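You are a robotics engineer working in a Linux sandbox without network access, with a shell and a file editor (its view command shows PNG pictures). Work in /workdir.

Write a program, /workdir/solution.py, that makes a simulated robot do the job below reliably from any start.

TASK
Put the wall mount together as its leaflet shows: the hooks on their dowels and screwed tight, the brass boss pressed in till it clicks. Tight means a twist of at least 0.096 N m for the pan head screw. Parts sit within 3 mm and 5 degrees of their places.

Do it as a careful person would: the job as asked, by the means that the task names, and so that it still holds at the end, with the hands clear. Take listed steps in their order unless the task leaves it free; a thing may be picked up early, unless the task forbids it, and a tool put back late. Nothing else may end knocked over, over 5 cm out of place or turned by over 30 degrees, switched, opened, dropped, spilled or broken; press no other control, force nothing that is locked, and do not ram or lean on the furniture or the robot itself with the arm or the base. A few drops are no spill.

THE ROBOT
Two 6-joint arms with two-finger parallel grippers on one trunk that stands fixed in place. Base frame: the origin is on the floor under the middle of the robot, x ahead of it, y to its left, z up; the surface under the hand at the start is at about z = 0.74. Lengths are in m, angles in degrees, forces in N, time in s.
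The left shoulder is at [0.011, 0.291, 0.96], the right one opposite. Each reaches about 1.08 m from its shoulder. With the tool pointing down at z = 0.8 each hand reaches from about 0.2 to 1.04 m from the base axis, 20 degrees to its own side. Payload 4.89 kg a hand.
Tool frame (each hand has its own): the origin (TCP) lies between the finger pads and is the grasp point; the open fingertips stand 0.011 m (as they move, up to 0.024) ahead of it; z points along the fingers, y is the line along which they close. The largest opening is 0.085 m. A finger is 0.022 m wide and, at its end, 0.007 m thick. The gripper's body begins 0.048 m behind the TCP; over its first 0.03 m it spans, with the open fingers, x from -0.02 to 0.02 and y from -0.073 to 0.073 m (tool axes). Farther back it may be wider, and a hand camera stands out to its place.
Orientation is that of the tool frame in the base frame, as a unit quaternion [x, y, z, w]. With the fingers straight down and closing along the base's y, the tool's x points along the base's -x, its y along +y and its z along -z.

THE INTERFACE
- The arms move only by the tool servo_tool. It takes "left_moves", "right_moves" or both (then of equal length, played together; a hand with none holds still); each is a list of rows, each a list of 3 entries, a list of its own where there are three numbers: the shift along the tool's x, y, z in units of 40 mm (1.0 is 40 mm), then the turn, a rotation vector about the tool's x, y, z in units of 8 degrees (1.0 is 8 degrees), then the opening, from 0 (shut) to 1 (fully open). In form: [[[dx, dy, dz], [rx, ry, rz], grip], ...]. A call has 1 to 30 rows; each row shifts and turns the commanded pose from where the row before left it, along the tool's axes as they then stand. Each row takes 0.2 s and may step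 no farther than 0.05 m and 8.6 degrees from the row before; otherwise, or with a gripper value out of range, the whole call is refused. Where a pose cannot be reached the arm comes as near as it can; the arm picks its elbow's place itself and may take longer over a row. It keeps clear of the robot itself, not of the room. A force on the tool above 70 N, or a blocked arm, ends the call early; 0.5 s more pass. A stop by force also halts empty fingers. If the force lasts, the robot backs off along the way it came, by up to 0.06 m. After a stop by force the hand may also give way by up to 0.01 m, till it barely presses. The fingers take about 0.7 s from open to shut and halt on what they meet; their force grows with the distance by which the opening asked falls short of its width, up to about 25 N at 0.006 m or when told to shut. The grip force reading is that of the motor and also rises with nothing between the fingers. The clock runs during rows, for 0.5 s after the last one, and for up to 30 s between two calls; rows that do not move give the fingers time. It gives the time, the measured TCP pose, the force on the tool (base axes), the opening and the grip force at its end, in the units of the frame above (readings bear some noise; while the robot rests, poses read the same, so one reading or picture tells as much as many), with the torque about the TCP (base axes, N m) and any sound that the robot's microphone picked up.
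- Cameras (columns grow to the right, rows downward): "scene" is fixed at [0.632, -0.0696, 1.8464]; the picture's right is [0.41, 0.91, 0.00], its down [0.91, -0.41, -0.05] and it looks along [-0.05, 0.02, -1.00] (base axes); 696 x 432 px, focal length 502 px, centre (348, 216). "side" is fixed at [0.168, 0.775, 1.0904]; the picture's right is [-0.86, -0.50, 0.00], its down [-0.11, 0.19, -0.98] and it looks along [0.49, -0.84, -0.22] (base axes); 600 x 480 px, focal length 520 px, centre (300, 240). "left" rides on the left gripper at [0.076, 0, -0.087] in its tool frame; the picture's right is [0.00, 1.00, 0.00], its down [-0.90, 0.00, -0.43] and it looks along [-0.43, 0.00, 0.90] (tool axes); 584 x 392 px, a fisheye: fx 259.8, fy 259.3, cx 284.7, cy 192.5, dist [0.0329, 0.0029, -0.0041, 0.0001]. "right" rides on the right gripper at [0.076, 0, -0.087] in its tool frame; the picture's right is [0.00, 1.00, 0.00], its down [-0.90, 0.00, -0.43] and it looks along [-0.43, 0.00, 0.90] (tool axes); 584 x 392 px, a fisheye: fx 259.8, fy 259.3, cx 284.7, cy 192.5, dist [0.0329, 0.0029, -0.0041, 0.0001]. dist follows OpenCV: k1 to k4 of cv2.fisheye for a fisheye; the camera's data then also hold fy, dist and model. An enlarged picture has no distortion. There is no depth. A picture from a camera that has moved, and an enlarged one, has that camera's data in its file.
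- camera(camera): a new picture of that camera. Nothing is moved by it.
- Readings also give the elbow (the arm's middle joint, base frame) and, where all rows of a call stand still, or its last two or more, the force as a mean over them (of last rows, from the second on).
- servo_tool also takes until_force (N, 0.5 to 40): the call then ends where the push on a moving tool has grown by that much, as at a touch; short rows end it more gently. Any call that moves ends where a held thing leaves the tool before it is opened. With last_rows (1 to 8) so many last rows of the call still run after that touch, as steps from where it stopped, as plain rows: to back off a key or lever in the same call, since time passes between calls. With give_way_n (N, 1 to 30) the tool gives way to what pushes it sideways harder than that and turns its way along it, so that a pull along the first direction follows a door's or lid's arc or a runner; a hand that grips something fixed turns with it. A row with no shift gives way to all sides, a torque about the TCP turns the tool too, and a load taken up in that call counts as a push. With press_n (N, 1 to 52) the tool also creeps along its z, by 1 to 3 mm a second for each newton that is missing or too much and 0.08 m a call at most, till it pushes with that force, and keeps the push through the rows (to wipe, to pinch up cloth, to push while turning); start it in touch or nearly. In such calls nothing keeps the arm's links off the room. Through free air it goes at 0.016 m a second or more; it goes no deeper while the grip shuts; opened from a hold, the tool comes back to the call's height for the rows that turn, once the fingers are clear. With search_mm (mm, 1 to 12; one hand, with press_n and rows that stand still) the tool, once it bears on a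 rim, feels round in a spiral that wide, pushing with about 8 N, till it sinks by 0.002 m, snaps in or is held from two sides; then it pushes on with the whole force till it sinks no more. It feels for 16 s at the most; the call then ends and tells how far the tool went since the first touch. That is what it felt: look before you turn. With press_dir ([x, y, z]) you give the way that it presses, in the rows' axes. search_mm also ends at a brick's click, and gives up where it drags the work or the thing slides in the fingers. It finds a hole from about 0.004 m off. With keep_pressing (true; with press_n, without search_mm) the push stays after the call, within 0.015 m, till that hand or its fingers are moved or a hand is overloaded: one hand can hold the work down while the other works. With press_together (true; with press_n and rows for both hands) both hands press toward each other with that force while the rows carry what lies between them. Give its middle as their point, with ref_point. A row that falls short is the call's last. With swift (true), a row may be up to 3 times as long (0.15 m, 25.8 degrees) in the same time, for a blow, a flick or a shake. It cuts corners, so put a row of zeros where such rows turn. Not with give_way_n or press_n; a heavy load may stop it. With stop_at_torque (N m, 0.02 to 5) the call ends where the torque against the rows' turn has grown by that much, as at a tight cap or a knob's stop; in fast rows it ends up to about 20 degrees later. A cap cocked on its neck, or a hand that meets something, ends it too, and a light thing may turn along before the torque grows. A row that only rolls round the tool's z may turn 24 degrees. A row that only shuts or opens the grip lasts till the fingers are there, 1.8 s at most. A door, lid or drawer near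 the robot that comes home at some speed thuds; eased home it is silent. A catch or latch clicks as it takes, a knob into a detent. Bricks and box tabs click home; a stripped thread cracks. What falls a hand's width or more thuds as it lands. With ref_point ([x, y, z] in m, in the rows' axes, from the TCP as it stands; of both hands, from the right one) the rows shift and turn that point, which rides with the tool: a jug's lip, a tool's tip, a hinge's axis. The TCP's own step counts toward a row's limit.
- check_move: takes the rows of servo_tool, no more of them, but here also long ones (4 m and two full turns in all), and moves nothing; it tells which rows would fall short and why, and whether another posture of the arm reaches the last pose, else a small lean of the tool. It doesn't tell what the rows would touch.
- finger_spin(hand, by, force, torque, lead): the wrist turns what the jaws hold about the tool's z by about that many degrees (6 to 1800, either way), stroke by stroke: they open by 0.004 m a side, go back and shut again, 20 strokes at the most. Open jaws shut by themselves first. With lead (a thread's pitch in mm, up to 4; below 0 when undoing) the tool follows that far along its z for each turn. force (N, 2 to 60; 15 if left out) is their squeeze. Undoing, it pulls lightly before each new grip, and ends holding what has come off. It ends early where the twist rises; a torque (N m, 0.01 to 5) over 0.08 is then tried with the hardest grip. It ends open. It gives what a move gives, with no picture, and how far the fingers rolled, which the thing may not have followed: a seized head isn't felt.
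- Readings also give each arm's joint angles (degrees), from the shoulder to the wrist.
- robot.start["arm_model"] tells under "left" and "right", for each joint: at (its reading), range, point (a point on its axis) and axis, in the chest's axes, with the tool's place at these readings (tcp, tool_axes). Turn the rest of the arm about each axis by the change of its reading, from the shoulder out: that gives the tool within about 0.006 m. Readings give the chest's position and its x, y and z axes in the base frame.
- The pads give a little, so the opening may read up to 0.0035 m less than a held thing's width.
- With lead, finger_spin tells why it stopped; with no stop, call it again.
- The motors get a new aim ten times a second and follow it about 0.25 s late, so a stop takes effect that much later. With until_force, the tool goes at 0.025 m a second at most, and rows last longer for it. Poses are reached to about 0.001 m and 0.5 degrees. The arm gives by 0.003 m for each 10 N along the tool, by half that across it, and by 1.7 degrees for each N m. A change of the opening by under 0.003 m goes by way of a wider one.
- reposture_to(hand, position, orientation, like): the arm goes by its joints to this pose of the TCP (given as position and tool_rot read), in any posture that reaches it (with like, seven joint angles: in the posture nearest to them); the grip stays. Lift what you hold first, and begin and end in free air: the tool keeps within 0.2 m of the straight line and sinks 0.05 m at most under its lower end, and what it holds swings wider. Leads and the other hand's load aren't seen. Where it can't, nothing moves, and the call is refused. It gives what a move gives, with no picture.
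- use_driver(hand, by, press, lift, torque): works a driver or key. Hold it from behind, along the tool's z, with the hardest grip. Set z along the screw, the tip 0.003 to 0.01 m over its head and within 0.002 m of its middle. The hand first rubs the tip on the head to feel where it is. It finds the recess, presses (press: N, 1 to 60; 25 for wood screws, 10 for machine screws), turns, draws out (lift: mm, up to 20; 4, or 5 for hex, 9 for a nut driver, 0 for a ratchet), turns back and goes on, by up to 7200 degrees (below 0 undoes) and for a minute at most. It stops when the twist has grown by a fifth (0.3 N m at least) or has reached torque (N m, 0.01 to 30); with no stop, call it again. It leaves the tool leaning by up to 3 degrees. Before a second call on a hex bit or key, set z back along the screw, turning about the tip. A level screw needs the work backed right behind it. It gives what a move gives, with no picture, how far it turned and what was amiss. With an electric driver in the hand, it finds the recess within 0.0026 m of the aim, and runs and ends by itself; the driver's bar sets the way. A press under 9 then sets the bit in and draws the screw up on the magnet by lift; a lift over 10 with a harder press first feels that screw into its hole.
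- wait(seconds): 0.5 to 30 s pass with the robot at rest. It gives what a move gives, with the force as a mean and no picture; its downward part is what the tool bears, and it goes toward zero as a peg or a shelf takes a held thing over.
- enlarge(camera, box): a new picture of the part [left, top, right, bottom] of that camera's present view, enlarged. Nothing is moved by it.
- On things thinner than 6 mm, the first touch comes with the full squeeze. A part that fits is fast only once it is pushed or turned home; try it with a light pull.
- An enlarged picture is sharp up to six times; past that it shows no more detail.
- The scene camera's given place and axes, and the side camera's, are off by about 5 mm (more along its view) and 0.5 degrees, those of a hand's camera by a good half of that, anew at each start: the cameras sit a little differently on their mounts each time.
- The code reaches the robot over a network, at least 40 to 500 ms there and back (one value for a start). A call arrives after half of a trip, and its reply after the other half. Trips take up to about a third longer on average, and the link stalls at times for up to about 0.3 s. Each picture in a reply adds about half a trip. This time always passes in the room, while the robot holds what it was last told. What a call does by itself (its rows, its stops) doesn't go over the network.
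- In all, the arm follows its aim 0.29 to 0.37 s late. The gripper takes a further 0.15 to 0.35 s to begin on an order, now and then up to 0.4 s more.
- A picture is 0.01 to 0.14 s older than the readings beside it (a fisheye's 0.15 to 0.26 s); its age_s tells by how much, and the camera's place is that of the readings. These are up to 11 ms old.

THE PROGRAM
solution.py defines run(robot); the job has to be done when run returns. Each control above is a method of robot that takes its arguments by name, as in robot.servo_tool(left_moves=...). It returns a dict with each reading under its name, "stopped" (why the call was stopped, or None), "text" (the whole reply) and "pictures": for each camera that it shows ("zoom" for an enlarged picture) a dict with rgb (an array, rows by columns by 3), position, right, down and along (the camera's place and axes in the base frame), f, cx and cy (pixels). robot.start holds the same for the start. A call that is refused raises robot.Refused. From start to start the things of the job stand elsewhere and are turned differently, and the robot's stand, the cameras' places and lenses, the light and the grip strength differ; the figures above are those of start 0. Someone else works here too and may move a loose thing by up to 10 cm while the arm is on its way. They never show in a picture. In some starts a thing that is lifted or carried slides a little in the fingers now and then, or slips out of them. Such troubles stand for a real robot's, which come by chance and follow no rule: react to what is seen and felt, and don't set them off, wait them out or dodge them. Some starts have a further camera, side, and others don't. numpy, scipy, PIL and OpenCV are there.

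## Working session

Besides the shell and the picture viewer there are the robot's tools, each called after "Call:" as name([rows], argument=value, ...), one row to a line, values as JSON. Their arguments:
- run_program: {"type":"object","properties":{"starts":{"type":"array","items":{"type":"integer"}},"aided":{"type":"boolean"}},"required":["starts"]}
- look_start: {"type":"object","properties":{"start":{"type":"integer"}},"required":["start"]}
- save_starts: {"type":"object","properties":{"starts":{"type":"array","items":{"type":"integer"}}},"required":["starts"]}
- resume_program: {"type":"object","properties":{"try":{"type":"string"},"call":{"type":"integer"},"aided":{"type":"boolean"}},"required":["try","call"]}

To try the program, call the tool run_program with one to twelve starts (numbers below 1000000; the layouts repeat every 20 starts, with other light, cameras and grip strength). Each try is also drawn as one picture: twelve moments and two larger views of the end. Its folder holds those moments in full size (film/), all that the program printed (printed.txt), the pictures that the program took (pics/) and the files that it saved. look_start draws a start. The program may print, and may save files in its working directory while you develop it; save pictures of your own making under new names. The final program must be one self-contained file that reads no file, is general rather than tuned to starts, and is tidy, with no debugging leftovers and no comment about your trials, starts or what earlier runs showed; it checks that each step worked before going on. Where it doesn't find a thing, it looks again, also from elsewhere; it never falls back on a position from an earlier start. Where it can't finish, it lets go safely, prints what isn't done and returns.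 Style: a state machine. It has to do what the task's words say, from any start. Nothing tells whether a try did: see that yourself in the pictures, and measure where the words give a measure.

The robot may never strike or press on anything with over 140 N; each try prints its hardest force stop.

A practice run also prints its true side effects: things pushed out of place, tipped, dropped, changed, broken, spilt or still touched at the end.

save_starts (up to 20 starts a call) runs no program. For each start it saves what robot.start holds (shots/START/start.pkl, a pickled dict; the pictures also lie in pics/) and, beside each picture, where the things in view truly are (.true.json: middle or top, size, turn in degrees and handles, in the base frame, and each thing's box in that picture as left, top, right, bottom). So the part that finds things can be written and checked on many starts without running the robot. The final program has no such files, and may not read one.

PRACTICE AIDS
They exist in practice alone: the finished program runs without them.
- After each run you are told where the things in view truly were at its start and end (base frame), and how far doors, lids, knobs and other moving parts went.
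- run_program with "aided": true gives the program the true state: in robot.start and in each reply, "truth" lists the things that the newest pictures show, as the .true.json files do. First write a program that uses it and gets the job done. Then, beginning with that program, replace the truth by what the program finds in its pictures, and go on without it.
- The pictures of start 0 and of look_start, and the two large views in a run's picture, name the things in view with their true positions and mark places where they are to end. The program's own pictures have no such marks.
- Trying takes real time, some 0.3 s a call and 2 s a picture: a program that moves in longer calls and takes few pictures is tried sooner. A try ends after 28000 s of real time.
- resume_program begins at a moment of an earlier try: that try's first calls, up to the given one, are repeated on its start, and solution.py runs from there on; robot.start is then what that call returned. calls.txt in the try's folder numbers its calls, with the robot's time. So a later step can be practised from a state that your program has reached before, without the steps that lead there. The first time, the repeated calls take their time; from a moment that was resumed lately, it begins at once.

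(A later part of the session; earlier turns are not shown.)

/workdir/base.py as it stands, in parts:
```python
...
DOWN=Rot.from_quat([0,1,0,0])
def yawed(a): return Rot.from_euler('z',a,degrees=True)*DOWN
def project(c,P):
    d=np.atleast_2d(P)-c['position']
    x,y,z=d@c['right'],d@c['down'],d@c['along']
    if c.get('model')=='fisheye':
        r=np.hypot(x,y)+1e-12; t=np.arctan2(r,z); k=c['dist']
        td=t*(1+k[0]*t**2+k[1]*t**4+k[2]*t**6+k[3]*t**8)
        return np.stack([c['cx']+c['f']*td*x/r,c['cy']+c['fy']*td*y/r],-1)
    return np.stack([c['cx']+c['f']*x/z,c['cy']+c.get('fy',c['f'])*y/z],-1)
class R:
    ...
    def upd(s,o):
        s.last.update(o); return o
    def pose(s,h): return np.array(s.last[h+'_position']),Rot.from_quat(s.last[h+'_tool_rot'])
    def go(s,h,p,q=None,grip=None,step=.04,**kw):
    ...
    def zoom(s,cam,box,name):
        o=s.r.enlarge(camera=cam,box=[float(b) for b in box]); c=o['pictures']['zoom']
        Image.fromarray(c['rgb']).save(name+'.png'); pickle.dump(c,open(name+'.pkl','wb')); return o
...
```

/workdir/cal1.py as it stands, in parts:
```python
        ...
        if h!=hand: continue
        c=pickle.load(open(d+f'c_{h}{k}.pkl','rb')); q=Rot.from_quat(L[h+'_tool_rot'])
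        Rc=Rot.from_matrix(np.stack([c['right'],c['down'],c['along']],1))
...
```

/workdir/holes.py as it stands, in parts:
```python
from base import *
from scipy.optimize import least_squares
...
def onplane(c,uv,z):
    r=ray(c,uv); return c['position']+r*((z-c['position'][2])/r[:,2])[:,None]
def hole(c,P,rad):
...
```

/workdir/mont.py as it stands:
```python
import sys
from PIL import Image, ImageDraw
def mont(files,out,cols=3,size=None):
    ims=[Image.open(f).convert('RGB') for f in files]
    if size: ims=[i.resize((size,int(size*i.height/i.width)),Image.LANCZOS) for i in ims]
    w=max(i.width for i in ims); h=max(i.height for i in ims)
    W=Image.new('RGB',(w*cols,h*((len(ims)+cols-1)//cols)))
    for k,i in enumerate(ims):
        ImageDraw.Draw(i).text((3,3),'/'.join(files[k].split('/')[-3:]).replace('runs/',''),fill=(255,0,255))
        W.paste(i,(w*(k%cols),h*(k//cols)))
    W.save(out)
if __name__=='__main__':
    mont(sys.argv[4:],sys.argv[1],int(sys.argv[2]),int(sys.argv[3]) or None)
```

```bash
cd /workdir; cat >> base.py <<'E'
    def rows(s,h,rows,**kw):
        return s.upd(s.r.servo_tool(**{h+'_moves':rows},**kw))
    def still(s,h,n=1,grip=None,**kw):
        if grip is not None: s.grip[h]=grip
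        return s.rows(h,[[[0,0,0],[0,0,0],s.grip[h]]]*n,**kw)
    def fine(s,h,p,q=None,tol=.0004):
        for i in range(6):
            s.go(h,p,q); s.still(h)
            if np.linalg.norm((s.pose(h)[0]-p)[:2])<tol: break
    def show(s,h,t):
        L=s.last; extra=[l for l in L['text'].split('\n') if not l.startswith(('left_','right_','chest','time_s','left joints','right joints'))]
        print(t,L['time_s'],L[h+'_position'],L[h+'_tool_rot'],'F',L[h+'_wrist_force'],'T',L[h+'_ft_torque'],'w',L[h+'_grip_width'],L[h+'_finger_force'],L['stopped'],extra)
    def look(s,cam,P,size,name):
        if cam in('left','right'):
            p,q=s.pose(cam); c=dict(s.r.start['pictures'][cam],position=p+q.apply([.076,0,-.087]),right=q.apply([0,1,0]),down=q.apply([-.903,0,-.43]),along=q.apply([-.43,0,.903]))
        else: c=s.r.start['pictures'][cam]
        u,v=project(c,np.array(P))[0]; w=c['f']*size/2/np.linalg.norm(P-c['position'])
        return s.zoom(cam,[u-w,v-w,u+w,v+w],name)
def tru(o,n): return [(t['centre'],t['yaw'],t['tilt']) for t in o.get('truth',[]) if n in t['name']]
E
cat > e4.py <<'E'
def run(robot):
    r=R(robot); h='left'
    # observer: right hand looks along +y
    r.go('right',[.72,-.13,.95],yawed(90)); r.go('right',[.718,-.10,.83],Rot.from_euler('x',35,degrees=True)*yawed(90))
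    D=np.array([.775,.162,.767]); Hh=np.array([.7178,.022,.771])
    r.go(h,[*D[:2],.9],DOWN,grip=.35); r.fine(h,[*D[:2],.82],DOWN); r.fine(h,[*D[:2],.794],DOWN); r.show(h,'pre')
    r.look(h,D,.06,'a0')
    r.still(h,1,0.); r.show(h,'shut')
    r.look(h,D,.06,'a1'); r.look('side',D+[0,0,.02],.1,'a2')
    r.go(h,[*D[:2],.86]); r.show(h,'lift')
    r.go(h,[*Hh[:2],.86],DOWN); r.fine(h,[*Hh[:2],.818],DOWN); r.show(h,'over')
    r.look(h,Hh+[0,0,.015],.06,'a3'); o=r.look('right',Hh+[0,0,.025],.08,'a4'); print(tru(o,'dowel'))
    r.go(h,[*Hh[:2],.79],step=.002,until_force=3); r.show(h,'touch')
    o=r.look('right',Hh+[0,0,.025],.08,'a5'); print(tru(o,'dowel'))
    r.still(h,5,press_n=20,search_mm=3); r.show(h,'search')
    o=r.look('right',Hh+[0,0,.025],.08,'a6'); print(tru(o,'dowel'))
    r.still(h,10,press_n=40); r.show(h,'press')
    o=r.look('right',Hh+[0,0,.025],.08,'a7'); print(tru(o,'dowel'))
    r.still(h,1,.35); r.show(h,'open')
    r.go(h,[*Hh[:2],.9])
    o=r.look('right',Hh+[0,0,.025],.08,'a8'); print(tru(o,'dowel'))
E
cat base.py e4.py > solution.py
```

```text
(no output)
```

Call:
run_program(starts=[0], aided=true)

```text
start 0: the program ran to its end; ended at 43 s after 34 calls; force stops 0; side effects: none; picture: runs/005_start0/film.png
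truly, at the start (base frame, m): beech dowel middle [0.58, -0.092, 0.767], turned 28.0 degrees; pine hook middle [0.653, 0.241, 0.788], turned -91.0 degrees; beech dowel middle [0.775, 0.162, 0.767], turned -18.0 degrees; pine hook middle [0.832, 0.3, 0.788], turned -7.0 degrees; pan head screw middle [0.53, -0.368, 0.766], turned 156.0 degrees; pan head screw middle [0.591, -0.401, 0.766], turned 75.0 degrees; brass boss middle [0.684, -0.385, 0.762], turned -14.0 degrees; pointed oiled plaque middle [0.713, -0.05, 0.761], turned -90.0 degrees; wall mount project board middle [0.788, -0.05, 0.771], turned -90.0 degrees; amber screwdriver middle [0.778, -0.379, 0.837], turned -90.0 degrees; wall mount leaflet middle [0.95, -0.05, 0.885], turned -90.0 degrees
truly, at the end (base frame, m): beech dowel middle [0.58, -0.092, 0.767], turned 28.0 degrees; pine hook middle [0.654, 0.241, 0.788], turned -91.0 degrees; beech dowel middle [0.719, 0.02, 0.771], turned -13.0 degrees; pine hook middle [0.832, 0.3, 0.788], turned -7.0 degrees; pan head screw middle [0.53, -0.368, 0.766], turned 156.0 degrees; pan head screw middle [0.591, -0.401, 0.766], turned 75.0 degrees; brass boss middle [0.684, -0.385, 0.762], turned -14.0 degrees; pointed oiled plaque middle [0.715, -0.052, 0.761], turned -90.0 degrees; wall mount project board middle [0.788, -0.05, 0.771], turned -90.0 degrees; wall mount leaflet middle [0.95, -0.05, 0.885], turned -90.0 degrees; amber screwdriver middle [0.778, -0.379, 0.837], turned -90.0 degrees
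pre 15.0 [0.775, 0.1621, 0.7947] [0.001, 1.0, 0.0, -0.001] F [-0.1, 0.1, -0.6] T [-0.01, 0.01, -0.01] w 0.03 0.1 None []
shut 16.7 [0.775, 0.1621, 0.7947] [0.001, 1.0, 0.0, -0.001] F [-0.8, -0.2, 0.5] T [-0.01, 0.01, 0.01] w 0.0078 24.9 None []
lift 18.4 [0.7751, 0.1609, 0.8595] [0.001, 1.0, 0.0, -0.002] F [0.5, -0.1, -0.2] T [-0.01, 0.06, 0.01] w 0.0078 24.7 None []
over 23.3 [0.7179, 0.0221, 0.8181] [-0.001, 1.0, 0.001, -0.002] F [0.1, 0.5, -0.6] T [-0.01, 0.0, -0.01] w 0.0078 25.1 None []
[([0.58, -0.092, 0.767], 28.0, 0), ([0.718, 0.022, 0.791], -18.0, 0)]
STOP stopped in row 12 (left hand): the force on the tool changed by as much as was asked; the commanded pose now lies on the row's line, as far along as the tool got
touch 27.2 [0.7175, 0.0218, 0.7985] [-0.001, 1.0, 0.001, -0.002] F [-0.1, -0.3, 1.1] T [0.03, 0.0, 0.0] w 0.0078 24.9 stopped in row 12 (left hand): the force on the tool changed by as much as was asked; the commanded pose now lies on the row's line, as far along as the tool got ["stopped in row 12 (left hand): the force on the tool changed by as much as was asked; the commanded pose now lies on the row's line, as far along as the tool got"]
[([0.58, -0.092, 0.767], 28.0, 0), ([0.717, 0.022, 0.771], -17.0, 0)]
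search 36.0 [0.7202, 0.0195, 0.7952] [-0.002, 1.0, 0.009, -0.006] F [-0.3, 1.1, 2.7] T [0.0, 0.01, -0.01] w 0.0078 24.8 stopped in row 5 (left hand): it sank and bears again, or is held from two sides; the commanded pose is now the measured one ['the left tool went since the first touch: [0.0026, -0.0021, -0.0031]', 'stopped in row 5 (left hand): it sank and bears again, or is held from two sides; the commanded pose is now the measured one']
[([0.58, -0.092, 0.767], 28.0, 0), ([0.719, 0.02, 0.771], -14.0, 2)]
press 39.1 [0.7202, 0.0194, 0.7949] [-0.001, 1.0, 0.008, -0.003] F [-11.7, 6.9, 40.0] T [0.0, 0.17, -0.02] w 0.0078 24.8 None []
[([0.58, -0.092, 0.767], 28.0, 0), ([0.72, 0.02, 0.771], -14.0, 2)]
open 41.6 [0.7204, 0.0195, 0.7951] [-0.001, 1.0, 0.008, -0.003] F [0.0, 0.5, -0.1] T [0.01, 0.0, -0.01] w 0.03 0.0 None []
[([0.58, -0.092, 0.767], 28.0, 0), ([0.719, 0.02, 0.771], -13.0, 0)]
```

```bash
cd /workdir; d=$(ls -d runs/* | tail -1); python3 mont.py v/a.png 5 340 $d/a?.png
```

```text
(no output)
```

View /workdir/v/a.png

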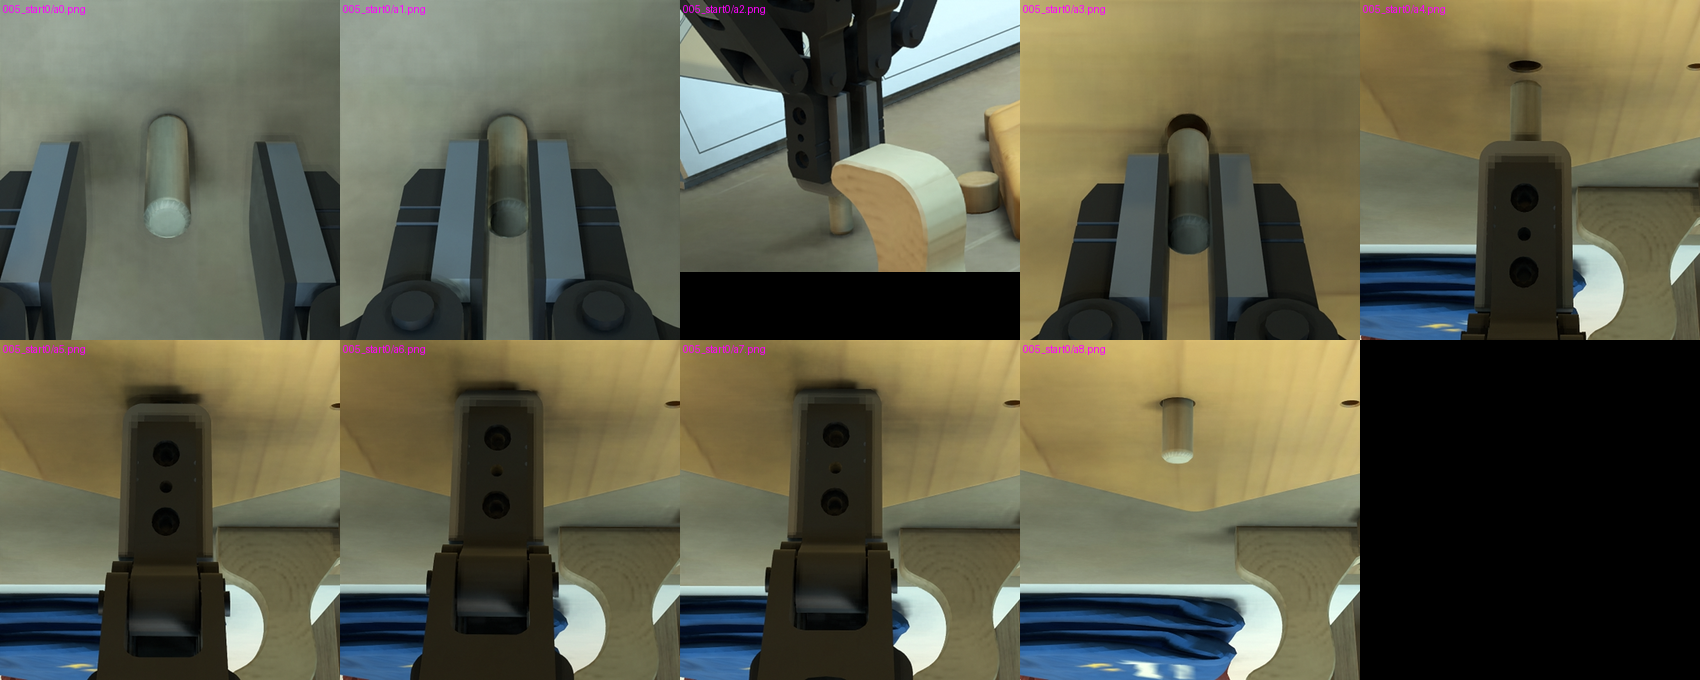

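```bash
cd /workdir; cat > e5.py <<'E'
def run(robot):
    r=R(robot); h='left'
    K=np.array([.832,.3,.788])
    # hook profile, low views
    r.go(h,[.70,.25,.95],DOWN)
    for k,(yaw,tilt) in enumerate([(-7,-45),(-7,-20),(-7,10),(60,-20),(-70,-20)]):
        q=Rot.from_euler('z',yaw,degrees=True)*Rot.from_euler('y',tilt,degrees=True)*DOWN
        p=K-q.apply(np.array([.076,0,-.087])+.22*np.array([-.43,0,.9]))
        r.go(h,p+[0,0,.04],q); r.go(h,p,q); r.still(h,2); r.look(h,K,.12,f'h{k}'); r.go(h,p+[0,0,.05],q)
    r.go(h,[.70,.25,.95],DOWN)
    C=np.array([.713,-.05,.771])
    for hh in ('left','right'):
      for k,(yaw,tilt,roll,d) in enumerate([(0,0,0,.19),(60,0,0,.19),(-60,0,0,.19),(0,-25,0,.19),(0,0,25,.2),(0,0,-25,.2)]):
        q=Rot.from_euler('z',yaw,degrees=True)*Rot.from_euler('yx',[tilt,roll],degrees=True)*DOWN
        p=C-q.apply(np.array([.076,0,-.087])+d*np.array([-.43,0,.9]))
        r.go(hh,p,q); r.still(hh,2); r.look(hh,C,.19,f'c_{hh}{k}')
      r.go(hh,[.6,.3 if hh=='left' else -.25,1.0],DOWN)
    h='right'
    for nm,K,sz in (('s',[.591,-.401,.766],.04),('b',[.684,-.385,.762],.05),('d',[.778,-.379,.85],.22)):
      K=np.array(K)
      for k,(yaw,tilt) in enumerate([(0,-45),(0,0),(50,-30)]):
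        q=Rot.from_euler('z',yaw,degrees=True)*Rot.from_euler('y',tilt,degrees=True)*DOWN
        p=K-q.apply(np.array([.076,0,-.087])+(.3 if nm=='d' else .24)*np.array([-.43,0,.9]))
        r.go(h,p,q); r.still(h,2); r.look(h,K,sz,f'{nm}{k}')
      r.go(h,[.6,-.35,1.0],DOWN)
E
cat base.py e5.py > solution.py
```

```text
(no output)
```

Call:
run_program(starts=[0], aided=true)

```text
start 0: the program ran to its end; ended at 128 s after 95 calls; force stops 0; side effects: none; picture: runs/006_start0/film.png
truly, at the start (base frame, m): beech dowel middle [0.58, -0.092, 0.767], turned 28.0 degrees; pine hook middle [0.653, 0.241, 0.788], turned -91.0 degrees; beech dowel middle [0.775, 0.162, 0.767], turned -18.0 degrees; pine hook middle [0.832, 0.3, 0.788], turned -7.0 degrees; pan head screw middle [0.53, -0.368, 0.766], turned 156.0 degrees; pan head screw middle [0.591, -0.401, 0.766], turned 75.0 degrees; brass boss middle [0.684, -0.385, 0.762], turned -14.0 degrees; pointed oiled plaque middle [0.713, -0.05, 0.761], turned -90.0 degrees; wall mount project board middle [0.788, -0.05, 0.771], turned -90.0 degrees; amber screwdriver middle [0.778, -0.379, 0.837], turned -90.0 degrees; wall mount leaflet middle [0.95, -0.05, 0.885], turned -90.0 degrees
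truly, at the end (base frame, m): beech dowel middle [0.58, -0.092, 0.767], turned 28.0 degrees; pine hook middle [0.653, 0.241, 0.788], turned -91.0 degrees; beech dowel middle [0.775, 0.162, 0.767], turned -18.0 degrees; pine hook middle [0.832, 0.3, 0.788], turned -7.0 degrees; pan head screw middle [0.53, -0.368, 0.766], turned 156.0 degrees; pan head screw middle [0.591, -0.401, 0.766], turned 75.0 degrees; brass boss middle [0.684, -0.385, 0.762], turned -14.0 degrees; amber screwdriver middle [0.778, -0.379, 0.837], turned -90.0 degrees; pointed oiled plaque middle [0.713, -0.05, 0.761], turned -90.0 degrees; folded blue t-shirt middle [0.799, 0.587, 0.771], turned -89.0 degrees; folded blue t-shirt middle [0.797, 0.579, 0.75], turned -91.0 degrees; wall mount project board middle [0.788, -0.05, 0.771], turned -90.0 degrees
```

```bash
cd /workdir; d=$(ls -d runs/* | tail -1); python3 mont.py v/a.png 5 300 $d/h?.png $d/s?.png $d/b?.png $d/d?.png
```

```text
(no output)
```

View /workdir/v/a.png

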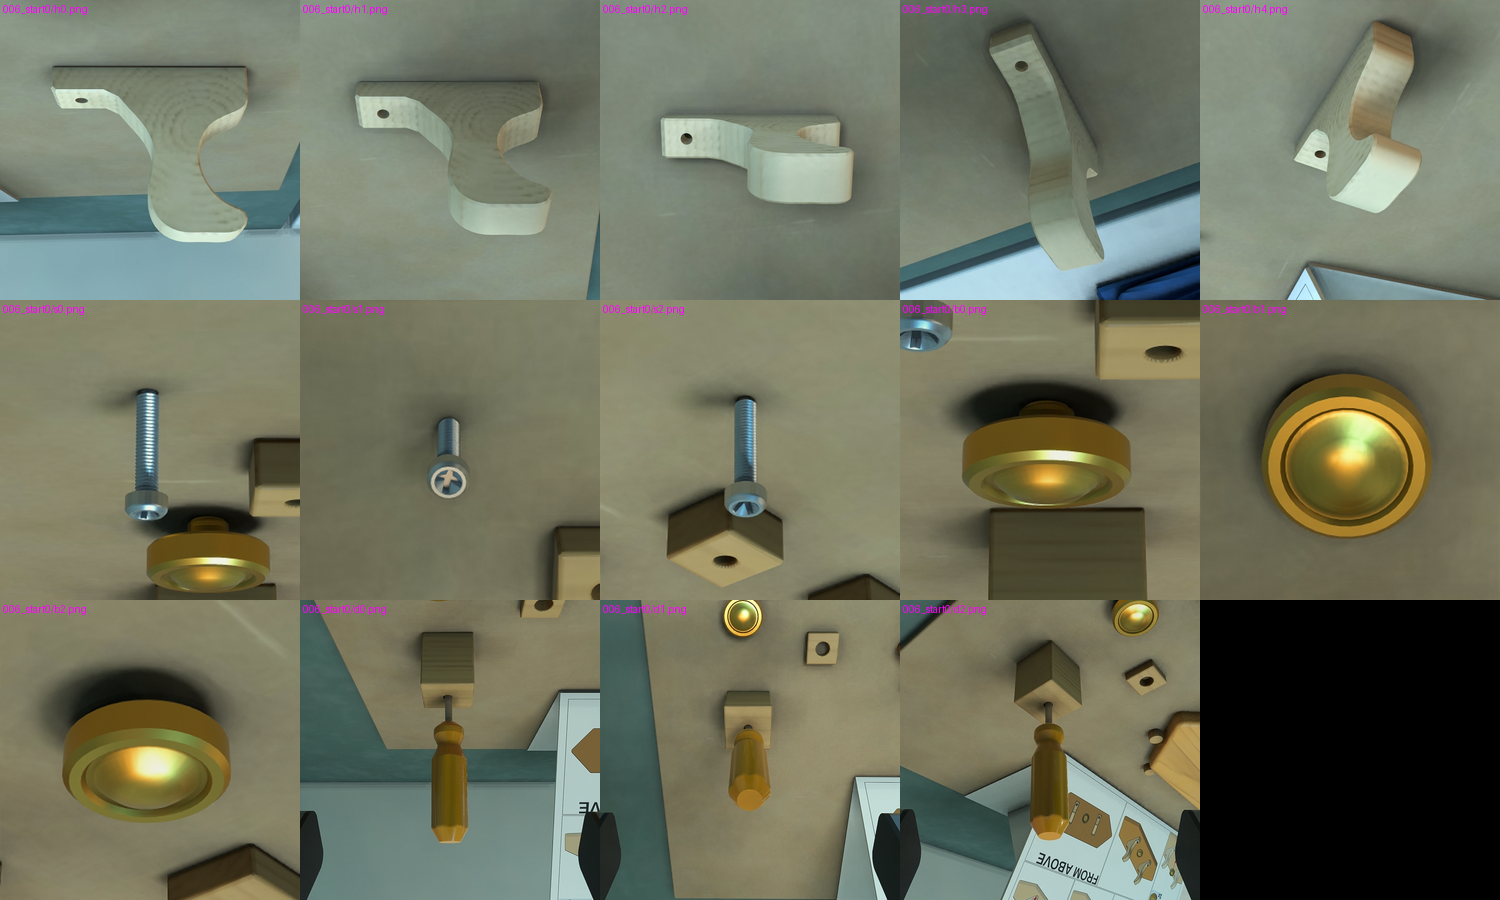

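```bash
cd /workdir; cat > meas.py <<'E'
from holes import *
d='runs/006_start0/'
H0=np.array([[0,0,0],[17,72,0],[17,-72,0],[-28,72,0],[-28,-72,0]])/1e3; RAD=[.00625,.00415,.00415,.0023,.0023]
def fix(c,x):
    Rc=Rot.from_matrix(np.stack([c['right'],c['down'],c['along']],1))
    M=(Rc*Rot.from_rotvec(np.radians(x[3:6]))).as_matrix()
    return dict(c,position=c['position']+Rc.apply(x[:3]/1e3),right=M[:,0],down=M[:,1],along=M[:,2])
CAL={}
for h in ('left','right'):
    V=[pickle.load(open(d+f'c_{h}{k}.pkl','rb')) for k in range(6)]
    obs=[]
    for k,c in enumerate(V):
        for i in range(5):
            x=hole(c,H0[i]+[.701,-.05,.771],RAD[i])
            if x is not None and abs(x[1]-RAD[i])<.0002: obs.append((k,i,x[0]))
    def f(x):
        C=[fix(c,x) for c in V]; P=Rot.from_euler('z',x[9],degrees=True).apply(H0)+[.701,-.05,.771]+x[6:9]/1e3
        return np.concatenate([(project(C[k],P[i])[0]-uv)/C[k]['f']*190 for k,i,uv in obs])
    s=least_squares(f,np.zeros(10),loss='soft_l1',f_scale=.1); CAL[h]=s.x[:6]
    if __name__=='__main__': print(h,len(obs),s.x,np.sqrt(np.mean(s.fun**2)))
def rect(c,O,U,V,ur,vr,res):
    u=np.arange(ur[0],ur[1],res); v=np.arange(vr[1],vr[0],-res)
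    P=O+(u[None,:,None]*U+v[:,None,None]*V)/1e3
    m=(project(c,P.reshape(-1,3))-.5).reshape(len(v),len(u),2).astype(np.float32)
    im=cv2.remap(c['rgb'],m[...,0],m[...,1],cv2.INTER_CUBIC)
    im=np.clip((im.astype(float)-np.percentile(im,1))*255/(np.percentile(im,99.7)-np.percentile(im,1)),0,255).astype(np.uint8)
    g=5 if res<.15 else 10
    for a in range(int(np.ceil(ur[0]/g))*g,int(ur[1]),g):
        cv2.putText(im,str(a),(int((a-ur[0])/res)-6,10),0,.33,(255,0,0))
        for b in range(int(np.ceil(vr[0]/g))*g,int(vr[1]),g):
            cv2.circle(im,(int(round((a-ur[0])/res)),int(round((vr[1]-b)/res))),1,(255,0,0),-1)
    for b in range(int(np.ceil(vr[0]/g))*g,int(vr[1]),g): cv2.putText(im,str(b),(0,int((vr[1]-b)/res)+4),0,.33,(255,0,0))
    return im
if __name__=='__main__':
    L=lambda n,h:fix(pickle.load(open(d+n+'.pkl','rb')),CAL[h])
    a=np.radians(-7); X=np.array([np.cos(a),np.sin(a),0]);Y=np.array([-np.sin(a),np.cos(a),0]);Z=np.array([0,0,1.])
    Image.fromarray(rect(L('h0','left'),np.array([.832,.3,.752])-X*.0095,Y,Z,(-50,50),(-5,80),.1)).save('v/a.png')
    X=np.array([1.,0,0]);Y=np.array([0,1.,0])
    ims=[rect(L('s0','right'),np.array([.591,-.401,.752]),Y,Z,(-10,10),(-6,36),.06),rect(L('b0','right'),np.array([.684,-.385,.752]),Y,Z,(-22,22),(-10,32),.06),rect(L('d0','right'),np.array([.778,-.379,.752]),Y,Z,(-30,30),(-10,200),.3)]
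    Image.fromarray(np.hstack([i[:700] for i in ims])).save('v/b.png')
E
python3 meas.py
```

```text
left 30 [ 0.37 -1.42 -0.49 -0.07  0.08 -0.06 -0.12  0.02 -0.79 -0.1 ] 0.06143508576387836
right 30 [ 0.16 -0.18 -2.02  0.03  0.19 -0.33 -0.81 -0.23 -0.13  0.16] 0.21722858497083763
```

View /workdir/v/a.png

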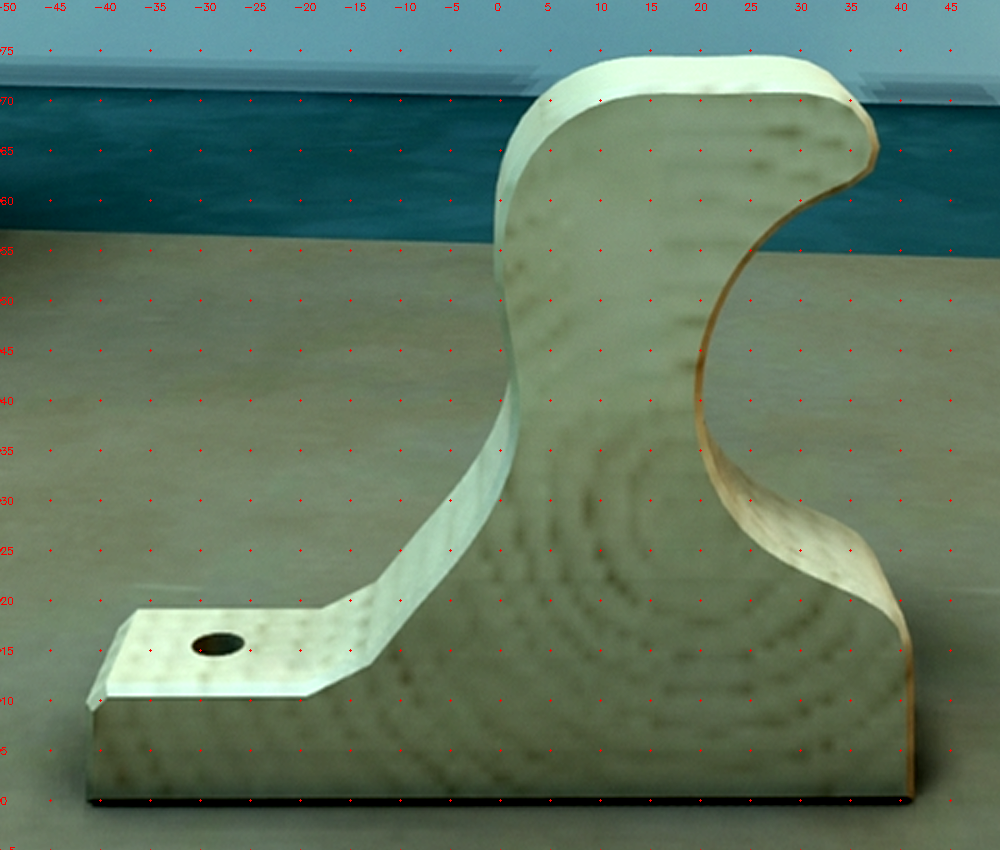

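View /workdir/v/b.png

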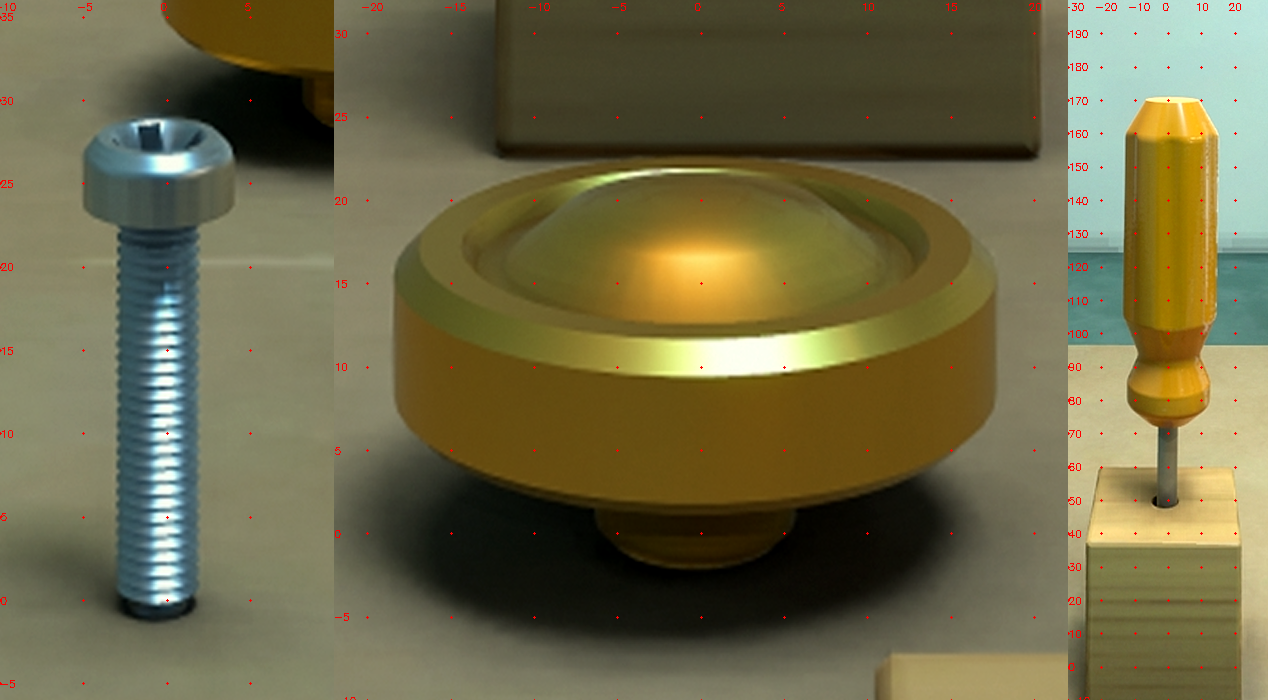

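```bash
cd /workdir; sed -i 's/extra=\[l for l in L\[.text.\].split(.\\n.) if not l.startswith((/extra=[l for l in L["text"].split("\\n") if not l.startswith(("stopped",/; s/L\[.stopped.\],extra/(L["stopped"] or "")[:110],extra/; s/print(.STOP.,o\[.stopped.\]); break/break/' base.py
cat > e6.py <<'E'
def fix(c,x):
    x=np.array(x);Rc=Rot.from_matrix(np.stack([c['right'],c['down'],c['along']],1))
    M=(Rc*Rot.from_rotvec(np.radians(x[3:6]))).as_matrix()
    return dict(c,position=c['position']+Rc.apply(x[:3]/1e3),right=M[:,0],down=M[:,1],along=M[:,2])
CAL={'left':[ 0.37,-1.42,-0.49,-0.07,0.08,-0.06],'right':[ 0.16,-0.18,-2.02,0.03,0.19,-0.33]}
def seehole(r,h,P,rad,name):
    c=fix(r.look(h,P,.04,name)['pictures']['zoom'],CAL[h]); uv,rr=hole(c,np.array(P),rad); Q=onplane(c,uv,P[2])[0]; print('hole',Q,rr); return Q
def run(robot):
    r=R(robot); h='left'
    for k,(D,y) in enumerate([([.775,.162],.022),([.58,-.092],-.122)]):
        Hh=np.array([.718,y,.7705])
        r.go(h,[*D,.9],DOWN,grip=.35); r.fine(h,[*D,.82],DOWN); r.fine(h,[*D,.795],DOWN)
        r.still(h,1,0.); r.go(h,[*D,.86]); r.go(h,[*Hh[:2],.86],DOWN); r.fine(h,[*Hh[:2],.818],DOWN)
        r.go(h,[*Hh[:2],.79],step=.002,until_force=4); r.show(h,'touch')
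        r.still(h,5,press_n=12); r.show(h,'press')
        r.still(h,1,.35); r.go(h,[*Hh[:2],.9])
    for k,(K,a,y) in enumerate([([.653,.241,.752],-1,.022),([.832,.3,.752],83,-.122)]):
        q=yawed(a); u=Rot.from_euler('z',a,degrees=True).apply([1,0,0])
        G=K+u*.0155
        r.go(h,[*G[:2],.93],q,grip=.5); r.still(h,2)
        Q=seehole(r,h,K-u*.0295+[0,0,.011],.00275,f'a{k}0'); G=Q+u*.045
        r.fine(h,[*G[:2],.86],q); r.fine(h,[*G[:2],.82],q)
        r.still(h,1,0.); r.show(h,'shut');r.look(h,K+u*0+[0,0,.03],.12,f'a{k}1')
        r.go(h,[*G[:2],.93]); r.go(h,[.718,y,.93],DOWN); r.fine(h,[.718,y,.858],DOWN)
        o=r.look(h,np.array([.70,y,.81]),.12,f'a{k}2'); print(tru(o,'hook'))
        r.go(h,[.718,y,.83],step=.002,until_force=4); r.show(h,'touch')
        r.still(h,5,press_n=15); r.show(h,'press')
        r.still(h,1,.5); r.go(h,[.718,y,.93]); o=r.look(h,np.array([.70,y,.79]),.12,f'a{k}3'); print(tru(o,'hook'),tru(o,'plaque'))
    r.go(h,[.6,.2,.95],DOWN)
    r.go(h,[.673,.19,.86],Rot.from_euler('x',-40,degrees=True)*yawed(-90),grip=1)
    h='right'
    for k,(S,y) in enumerate([([.53,-.368,.752],.022),([.591,-.401,.752],-.122)]):
        r.go(h,[.673,y,.9],DOWN,grip=.35); r.still(h,2)
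        Q=seehole(r,h,[.673,y,.7815],.00275,f'b{k}0')
        r.go(h,[*S[:2],.9],DOWN); r.fine(h,[*S[:2],.82],DOWN); r.fine(h,[*S[:2],.797],DOWN)
        r.still(h,1,0.); r.show(h,'shut'); r.look(h,S+np.array([0,0,.015]),.05,f'b{k}1')
        r.go(h,[*S[:2],.9]); r.go(h,[*Q[:2],.9],DOWN); r.fine(h,[*Q[:2],.832],DOWN)
        r.look(h,Q+[0,0,.01],.05,f'b{k}2'); o=r.look('left',Q+[0,0,.01],.07,f'b{k}3'); print(tru(o,'screw'))
        r.go(h,[*Q[:2],.805],step=.001,until_force=2); r.show(h,'touch')
        o=r.look('left',Q+[0,0,.01],.07,f'b{k}4'); print(tru(o,'screw'))
        r.still(h,1,.35); r.go(h,[*Q[:2],.9]);o=r.look('left',Q+[0,0,.01],.07,f'b{k}5'); print(tru(o,'screw'))
E
cat holes.py | sed 's/from base import \*//' > h2.py; cat base.py h2.py e6.py > solution.py
```

```text
(no output)
```

Call:
run_program(starts=[0], aided=true)

```text
start 0: the program ran to its end; ended at 256 s after 248 calls; force stops 0; side effects: none; picture: runs/007_start0/film.png
truly, at the start (base frame, m): beech dowel middle [0.58, -0.092, 0.767], turned 28.0 degrees; pine hook middle [0.653, 0.241, 0.788], turned -91.0 degrees; beech dowel middle [0.775, 0.162, 0.767], turned -18.0 degrees; pine hook middle [0.832, 0.3, 0.788], turned -7.0 degrees; pan head screw middle [0.53, -0.368, 0.766], turned 156.0 degrees; pan head screw middle [0.591, -0.401, 0.766], turned 75.0 degrees; brass boss middle [0.684, -0.385, 0.762], turned -14.0 degrees; pointed oiled plaque middle [0.713, -0.05, 0.761], turned -90.0 degrees; wall mount project board middle [0.788, -0.05, 0.771], turned -90.0 degrees; amber screwdriver middle [0.778, -0.379, 0.837], turned -90.0 degrees; wall mount leaflet middle [0.95, -0.05, 0.885], turned -90.0 degrees
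truly, at the end (base frame, m): beech dowel middle [0.718, -0.123, 0.771], turned 36.0 degrees; pine hook middle [0.701, 0.02, 0.807], turned -88.0 degrees; beech dowel middle [0.717, 0.021, 0.771], turned -10.0 degrees; pine hook middle [0.702, -0.124, 0.807], turned -89.0 degrees; pan head screw middle [0.681, 0.018, 0.79], turned 140.0 degrees; pan head screw middle [0.673, -0.124, 0.784], turned 76.0 degrees; brass boss middle [0.684, -0.385, 0.762], turned -14.0 degrees; pointed oiled plaque middle [0.713, -0.051, 0.761], turned -90.0 degrees; wall mount project board middle [0.788, -0.05, 0.771], turned -90.0 degrees; amber screwdriver middle [0.778, -0.379, 0.837], turned -90.0 degrees; wall mount leaflet middle [0.95, -0.05, 0.885], turned -90.0 degrees; folded blue t-shirt middle [0.797, 0.579, 0.75], turned -91.0 degrees; folded blue t-shirt middle [0.799, 0.587, 0.771], turned -89.0 degrees
03, 0.01] w 0.0189 25.1 stopped in row 13 (left hand): the force on the tool changed by as much as was asked; the commanded pose now l []
press 110.1 [0.718, 0.0213, 0.8389] [0.001, 1.0, -0.001, 0.003] F [-4.1, 2.6, 15.9] T [0.12, 0.0, 0.02] w 0.0189 25.0  []
[([0.702, 0.021, 0.807], -90.0, 0), ([0.832, 0.3, 0.788], -7.0, 0)] [([0.713, -0.05, 0.761], -90.0, 0)]
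hole [0.83 0.27 0.76] 0.0027664101092979526
shut 138.0 [0.8332, 0.3158, 0.8194] [-0.665, 0.747, 0.0, 0.001] F [-0.8, -1.0, -0.1] T [-0.01, -0.02, 0.01] w 0.0195 24.5  []
[([0.702, 0.021, 0.807], -90.0, 0), ([0.703, -0.121, 0.827], -90.0, 0)]
touch 156.5 [0.7184, -0.1219, 0.8384] [0.002, 1.0, -0.002, -0.002] F [0.3, -0.5, 0.0] T [-0.03, -0.02, 0.03] w 0.0195 25.2 stopped in row 12 (left hand): the force on the tool changed by as much as was asked; the commanded pose now l []
press 158.1 [0.7183, -0.1223, 0.8382] [0.002, 1.0, -0.001, 0.0] F [-3.5, 1.3, 13.6] T [0.13, 0.0, -0.01] w 0.0186 24.7  []
[([0.702, 0.021, 0.807], -90.0, 0), ([0.703, -0.122, 0.807], -90.0, 0)] [([0.713, -0.05, 0.761], -90.0, 0)]
hole [0.67 0.02 0.78] 0.002792866133753383
shut 197.3 [0.5302, -0.368, 0.7975] [0.0, 1.0, 0.0, 0.001] F [0.5, 0.9, 0.9] T [0.02, -0.02, 0.01] w 0.0086 25.1  []
[([0.672, 0.021, 0.8], 156.0, 0), ([0.591, -0.401, 0.766], 75.0, 0), ([0.778, -0.379, 0.837], -90.0, 1)]
touch 207.7 [0.6711, 0.0204, 0.8286] [0.0, 1.0, 0.001, 0.0] F [-0.3, 0.6, 0.7] T [0.01, 0.01, 0.01] w 0.0086 24.9 stopped in row 6 (right hand): the force on the tool changed by as much as was asked; the commanded pose now l []
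[([0.671, 0.02, 0.797], 156.0, 0), ([0.591, -0.401, 0.766], 75.0, 0), ([0.778, -0.379, 0.837], -90.0, 1)]
[([0.682, 0.021, 0.79], 140.0, 55), ([0.591, -0.401, 0.766], 75.0, 0), ([0.778, -0.379, 0.837], -90.0, 1)]
hole [ 0.67 -0.12  0.78] 0.002794978837210408
shut 232.7 [0.5912, -0.4012, 0.797] [-0.001, 1.0, 0.002, 0.003] F [-0.4, -0.1, 0.0] T [-0.01, 0.0, -0.02] w 0.0091 24.4  []
[([0.682, 0.021, 0.79], 140.0, 55), ([0.673, -0.122, 0.8], 75.0, 0), ([0.778, -0.379, 0.837], -90.0, 1)]
touch 253.2 [0.673, -0.1235, 0.8148] [0.0, 1.0, 0.003, -0.002] F [0.1, 0.6, -0.3] T [0.01, 0.02, 0.06] w 0.0091 25.1 stopped in row 18 (right hand): the force on the tool changed by as much as was asked; the commanded pose now  []
[([0.681, 0.018, 0.79], 140.0, 55), ([0.673, -0.124, 0.784], 77.0, 0), ([0.778, -0.379, 0.837], -90.0, 1)]
[([0.681, 0.018, 0.79], 140.0, 55), ([0.673, -0.124, 0.784], 76.0, 0), ([0.778, -0.379, 0.837], -90.0, 1)]
```

```bash
cd /workdir; d=$(ls -d runs/* | tail -1); grep -v "^\[" $d/printed.txt | head -12 | cut -c1-260; python3 mont.py v/a.png 6 280 $d/a0?.png $d/a1[23].png $d/b??.png
```

```text
touch 27.4 [0.7176, 0.0219, 0.7997] [-0.003, 1.0, -0.002, -0.002] F [0.4, 0.0, 0.9] T [0.03, -0.01, -0.02] w 0.008 24.8 stopped in row 12 (left hand): the force on the tool changed by as much as was asked; the commanded pose now l []
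press 29.0 [0.7181, 0.0218, 0.7995] [-0.002, 1.0, -0.002, -0.001] F [-2.2, 1.7, 12.8] T [0.06, 0.07, 0.0] w 0.008 24.6  []
touch 64.1 [0.7182, -0.1225, 0.8141] [0.002, 1.0, -0.001, -0.001] F [0.1, 0.3, 0.3] T [0.01, 0.01, 0.02] w 0.0077 24.9 stopped in row 4 (left hand): the force on the tool changed by as much as was asked; the commanded pose now li []
press 65.7 [0.7186, -0.1227, 0.8136] [0.002, 1.0, 0.0, 0.001] F [-2.1, 2.4, 11.8] T [0.09, 0.08, -0.02] w 0.0077 25.0  []
hole [0.62 0.24 0.76] 0.0027674923286809395
shut 94.5 [0.6693, 0.2412, 0.8199] [0.01, 1.0, 0.002, 0.003] F [0.0, -0.1, -0.1] T [0.0, 0.0, -0.03] w 0.0189 25.0  []
touch 108.5 [0.7182, 0.0213, 0.8391] [0.001, 1.0, 0.002, 0.0] F [0.5, -0.8, 0.6] T [0.01, -0.03, 0.01] w 0.0189 25.1 stopped in row 13 (left hand): the force on the tool changed by as much as was asked; the commanded pose now l []
press 110.1 [0.718, 0.0213, 0.8389] [0.001, 1.0, -0.001, 0.003] F [-4.1, 2.6, 15.9] T [0.12, 0.0, 0.02] w 0.0189 25.0  []
hole [0.83 0.27 0.76] 0.0027664101092979526
shut 138.0 [0.8332, 0.3158, 0.8194] [-0.665, 0.747, 0.0, 0.001] F [-0.8, -1.0, -0.1] T [-0.01, -0.02, 0.01] w 0.0195 24.5  []
touch 156.5 [0.7184, -0.1219, 0.8384] [0.002, 1.0, -0.002, -0.002] F [0.3, -0.5, 0.0] T [-0.03, -0.02, 0.03] w 0.0195 25.2 stopped in row 12 (left hand): the force on the tool changed by as much as was asked; the commanded pose now l []
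press 158.1 [0.7183, -0.1223, 0.8382] [0.002, 1.0, -0.001, 0.0] F [-3.5, 1.3, 13.6] T [0.13, 0.0, -0.01] w 0.0186 24.7  []
```

View /workdir/v/a.png

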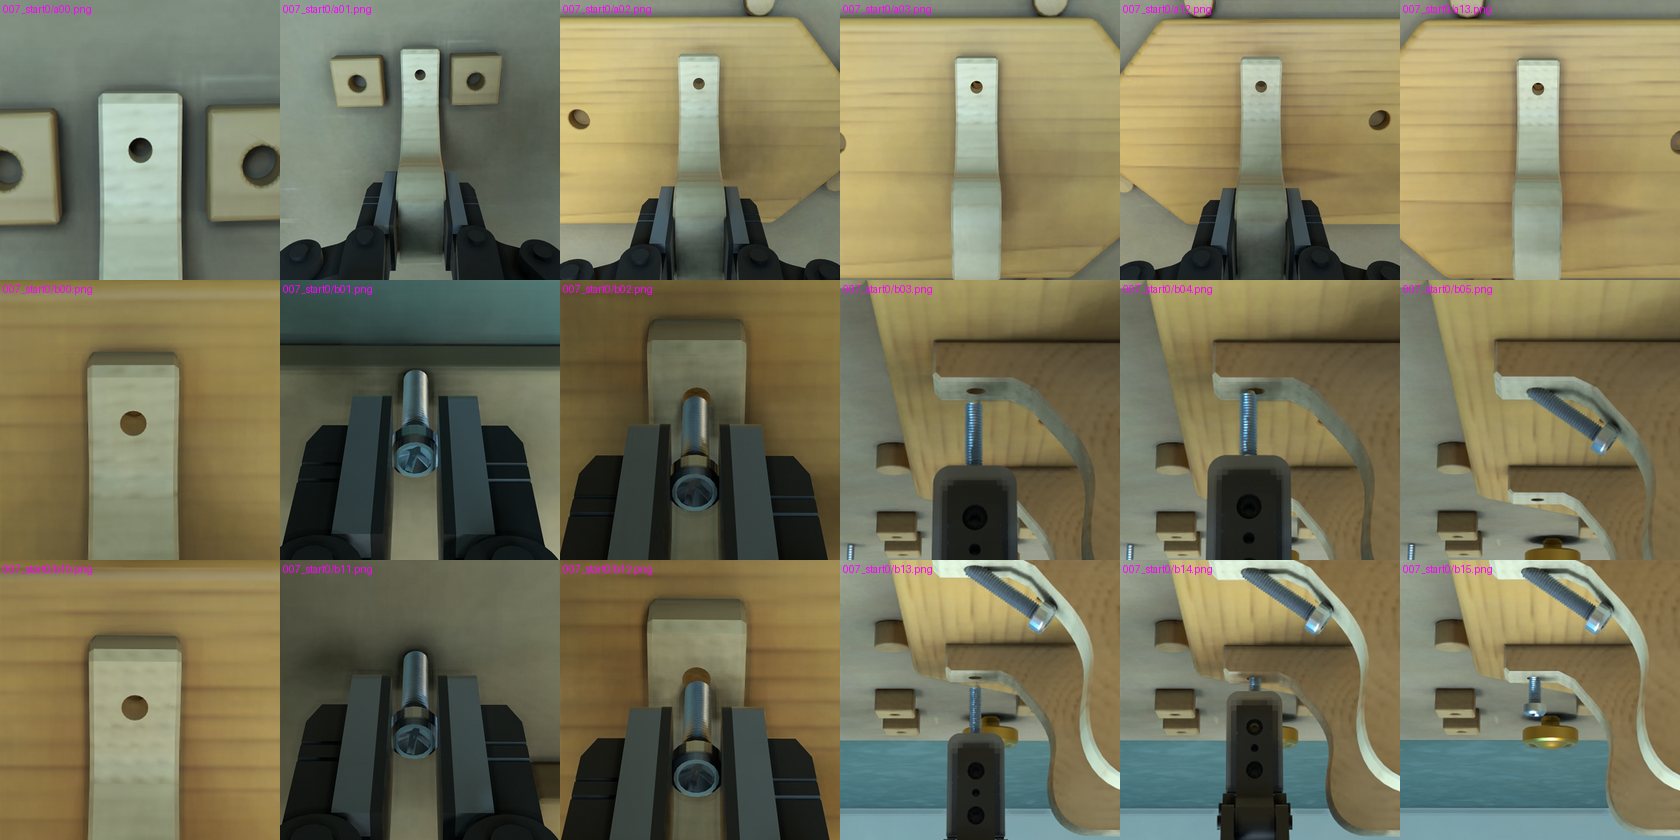

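```bash
cd /workdir; cat >> base.py <<'E'
def fix(c,x):
    x=np.array(x);Rc=Rot.from_matrix(np.stack([c['right'],c['down'],c['along']],1))
    M=(Rc*Rot.from_rotvec(np.radians(x[3:6]))).as_matrix()
    return dict(c,position=c['position']+Rc.apply(x[:3]/1e3),right=M[:,0],down=M[:,1],along=M[:,2])
CAL={'left':[ 0.37,-1.42,-0.49,-0.07,0.08,-0.06],'right':[ 0.16,-0.18,-2.02,0.03,0.19,-0.33]}
def seehole(r,h,P,rad,name):
    c=fix(r.look(h,P,.04,name)['pictures']['zoom'],CAL[h]); uv,rr=hole(c,np.array(P),rad); Q=onplane(c,uv,P[2])[0]; print('hole',Q*1e3,rr); return Q
E
python3 - <<'E'
import re
s=open('base.py').read()
s=s.replace("c=dict(s.r.start['pictures'][cam],position","c=dict(f=259.8,fy=259.3,cx=284.7,cy=192.5,model='fisheye',dist=[0.0329,0.0029,-0.0041,0.0001],position")
open('base.py','w').write(s)
E
cat > e7.py <<'E'
def run(robot):
    r=R(robot); h='right'; r.upd(robot.wait(seconds=.5))
    D=[.778,-.379]; S=np.array([.673,-.124,.798])
    r.go(h,[.673,-.124,1.0],DOWN,grip=.6); r.go(h,[*D,1.0],DOWN); r.fine(h,[*D,.95],DOWN); r.look(h,np.array([*D,.87]),.16,'a0')
    r.fine(h,[*D,.895],DOWN); r.still(h,1,0.); r.show(h,'shut')
    r.go(h,[*D,1.0],step=.015); r.show(h,'up'); o=r.look(h,np.array([*D,.9]),.14,'a1'); print(tru(o,'driver'))
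    r.go(h,[*S[:2],1.0],DOWN); r.fine(h,[*S[:2],.946],DOWN)
    o=r.look(h,S,.05,'a2'); o=r.look('left',S,.07,'a3'); print(tru(o,'driver'),tru(o,'screw'))
    for k in range(4):
        r.upd(robot.use_driver(hand=h,by=7200,press=10,lift=4,torque=.2)); r.show(h,'drive'); print(r.last['stopped'],[k for k in r.last if not k.startswith(('left','right'))])
        o=r.look('left',S,.07,f'b{k}'); print(tru(o,'driver'),tru(o,'screw'),tru(o,'hook'),tru(o,'plaque'))
E
cat base.py h2.py e7.py > solution.py
```

```text
(no output)
```

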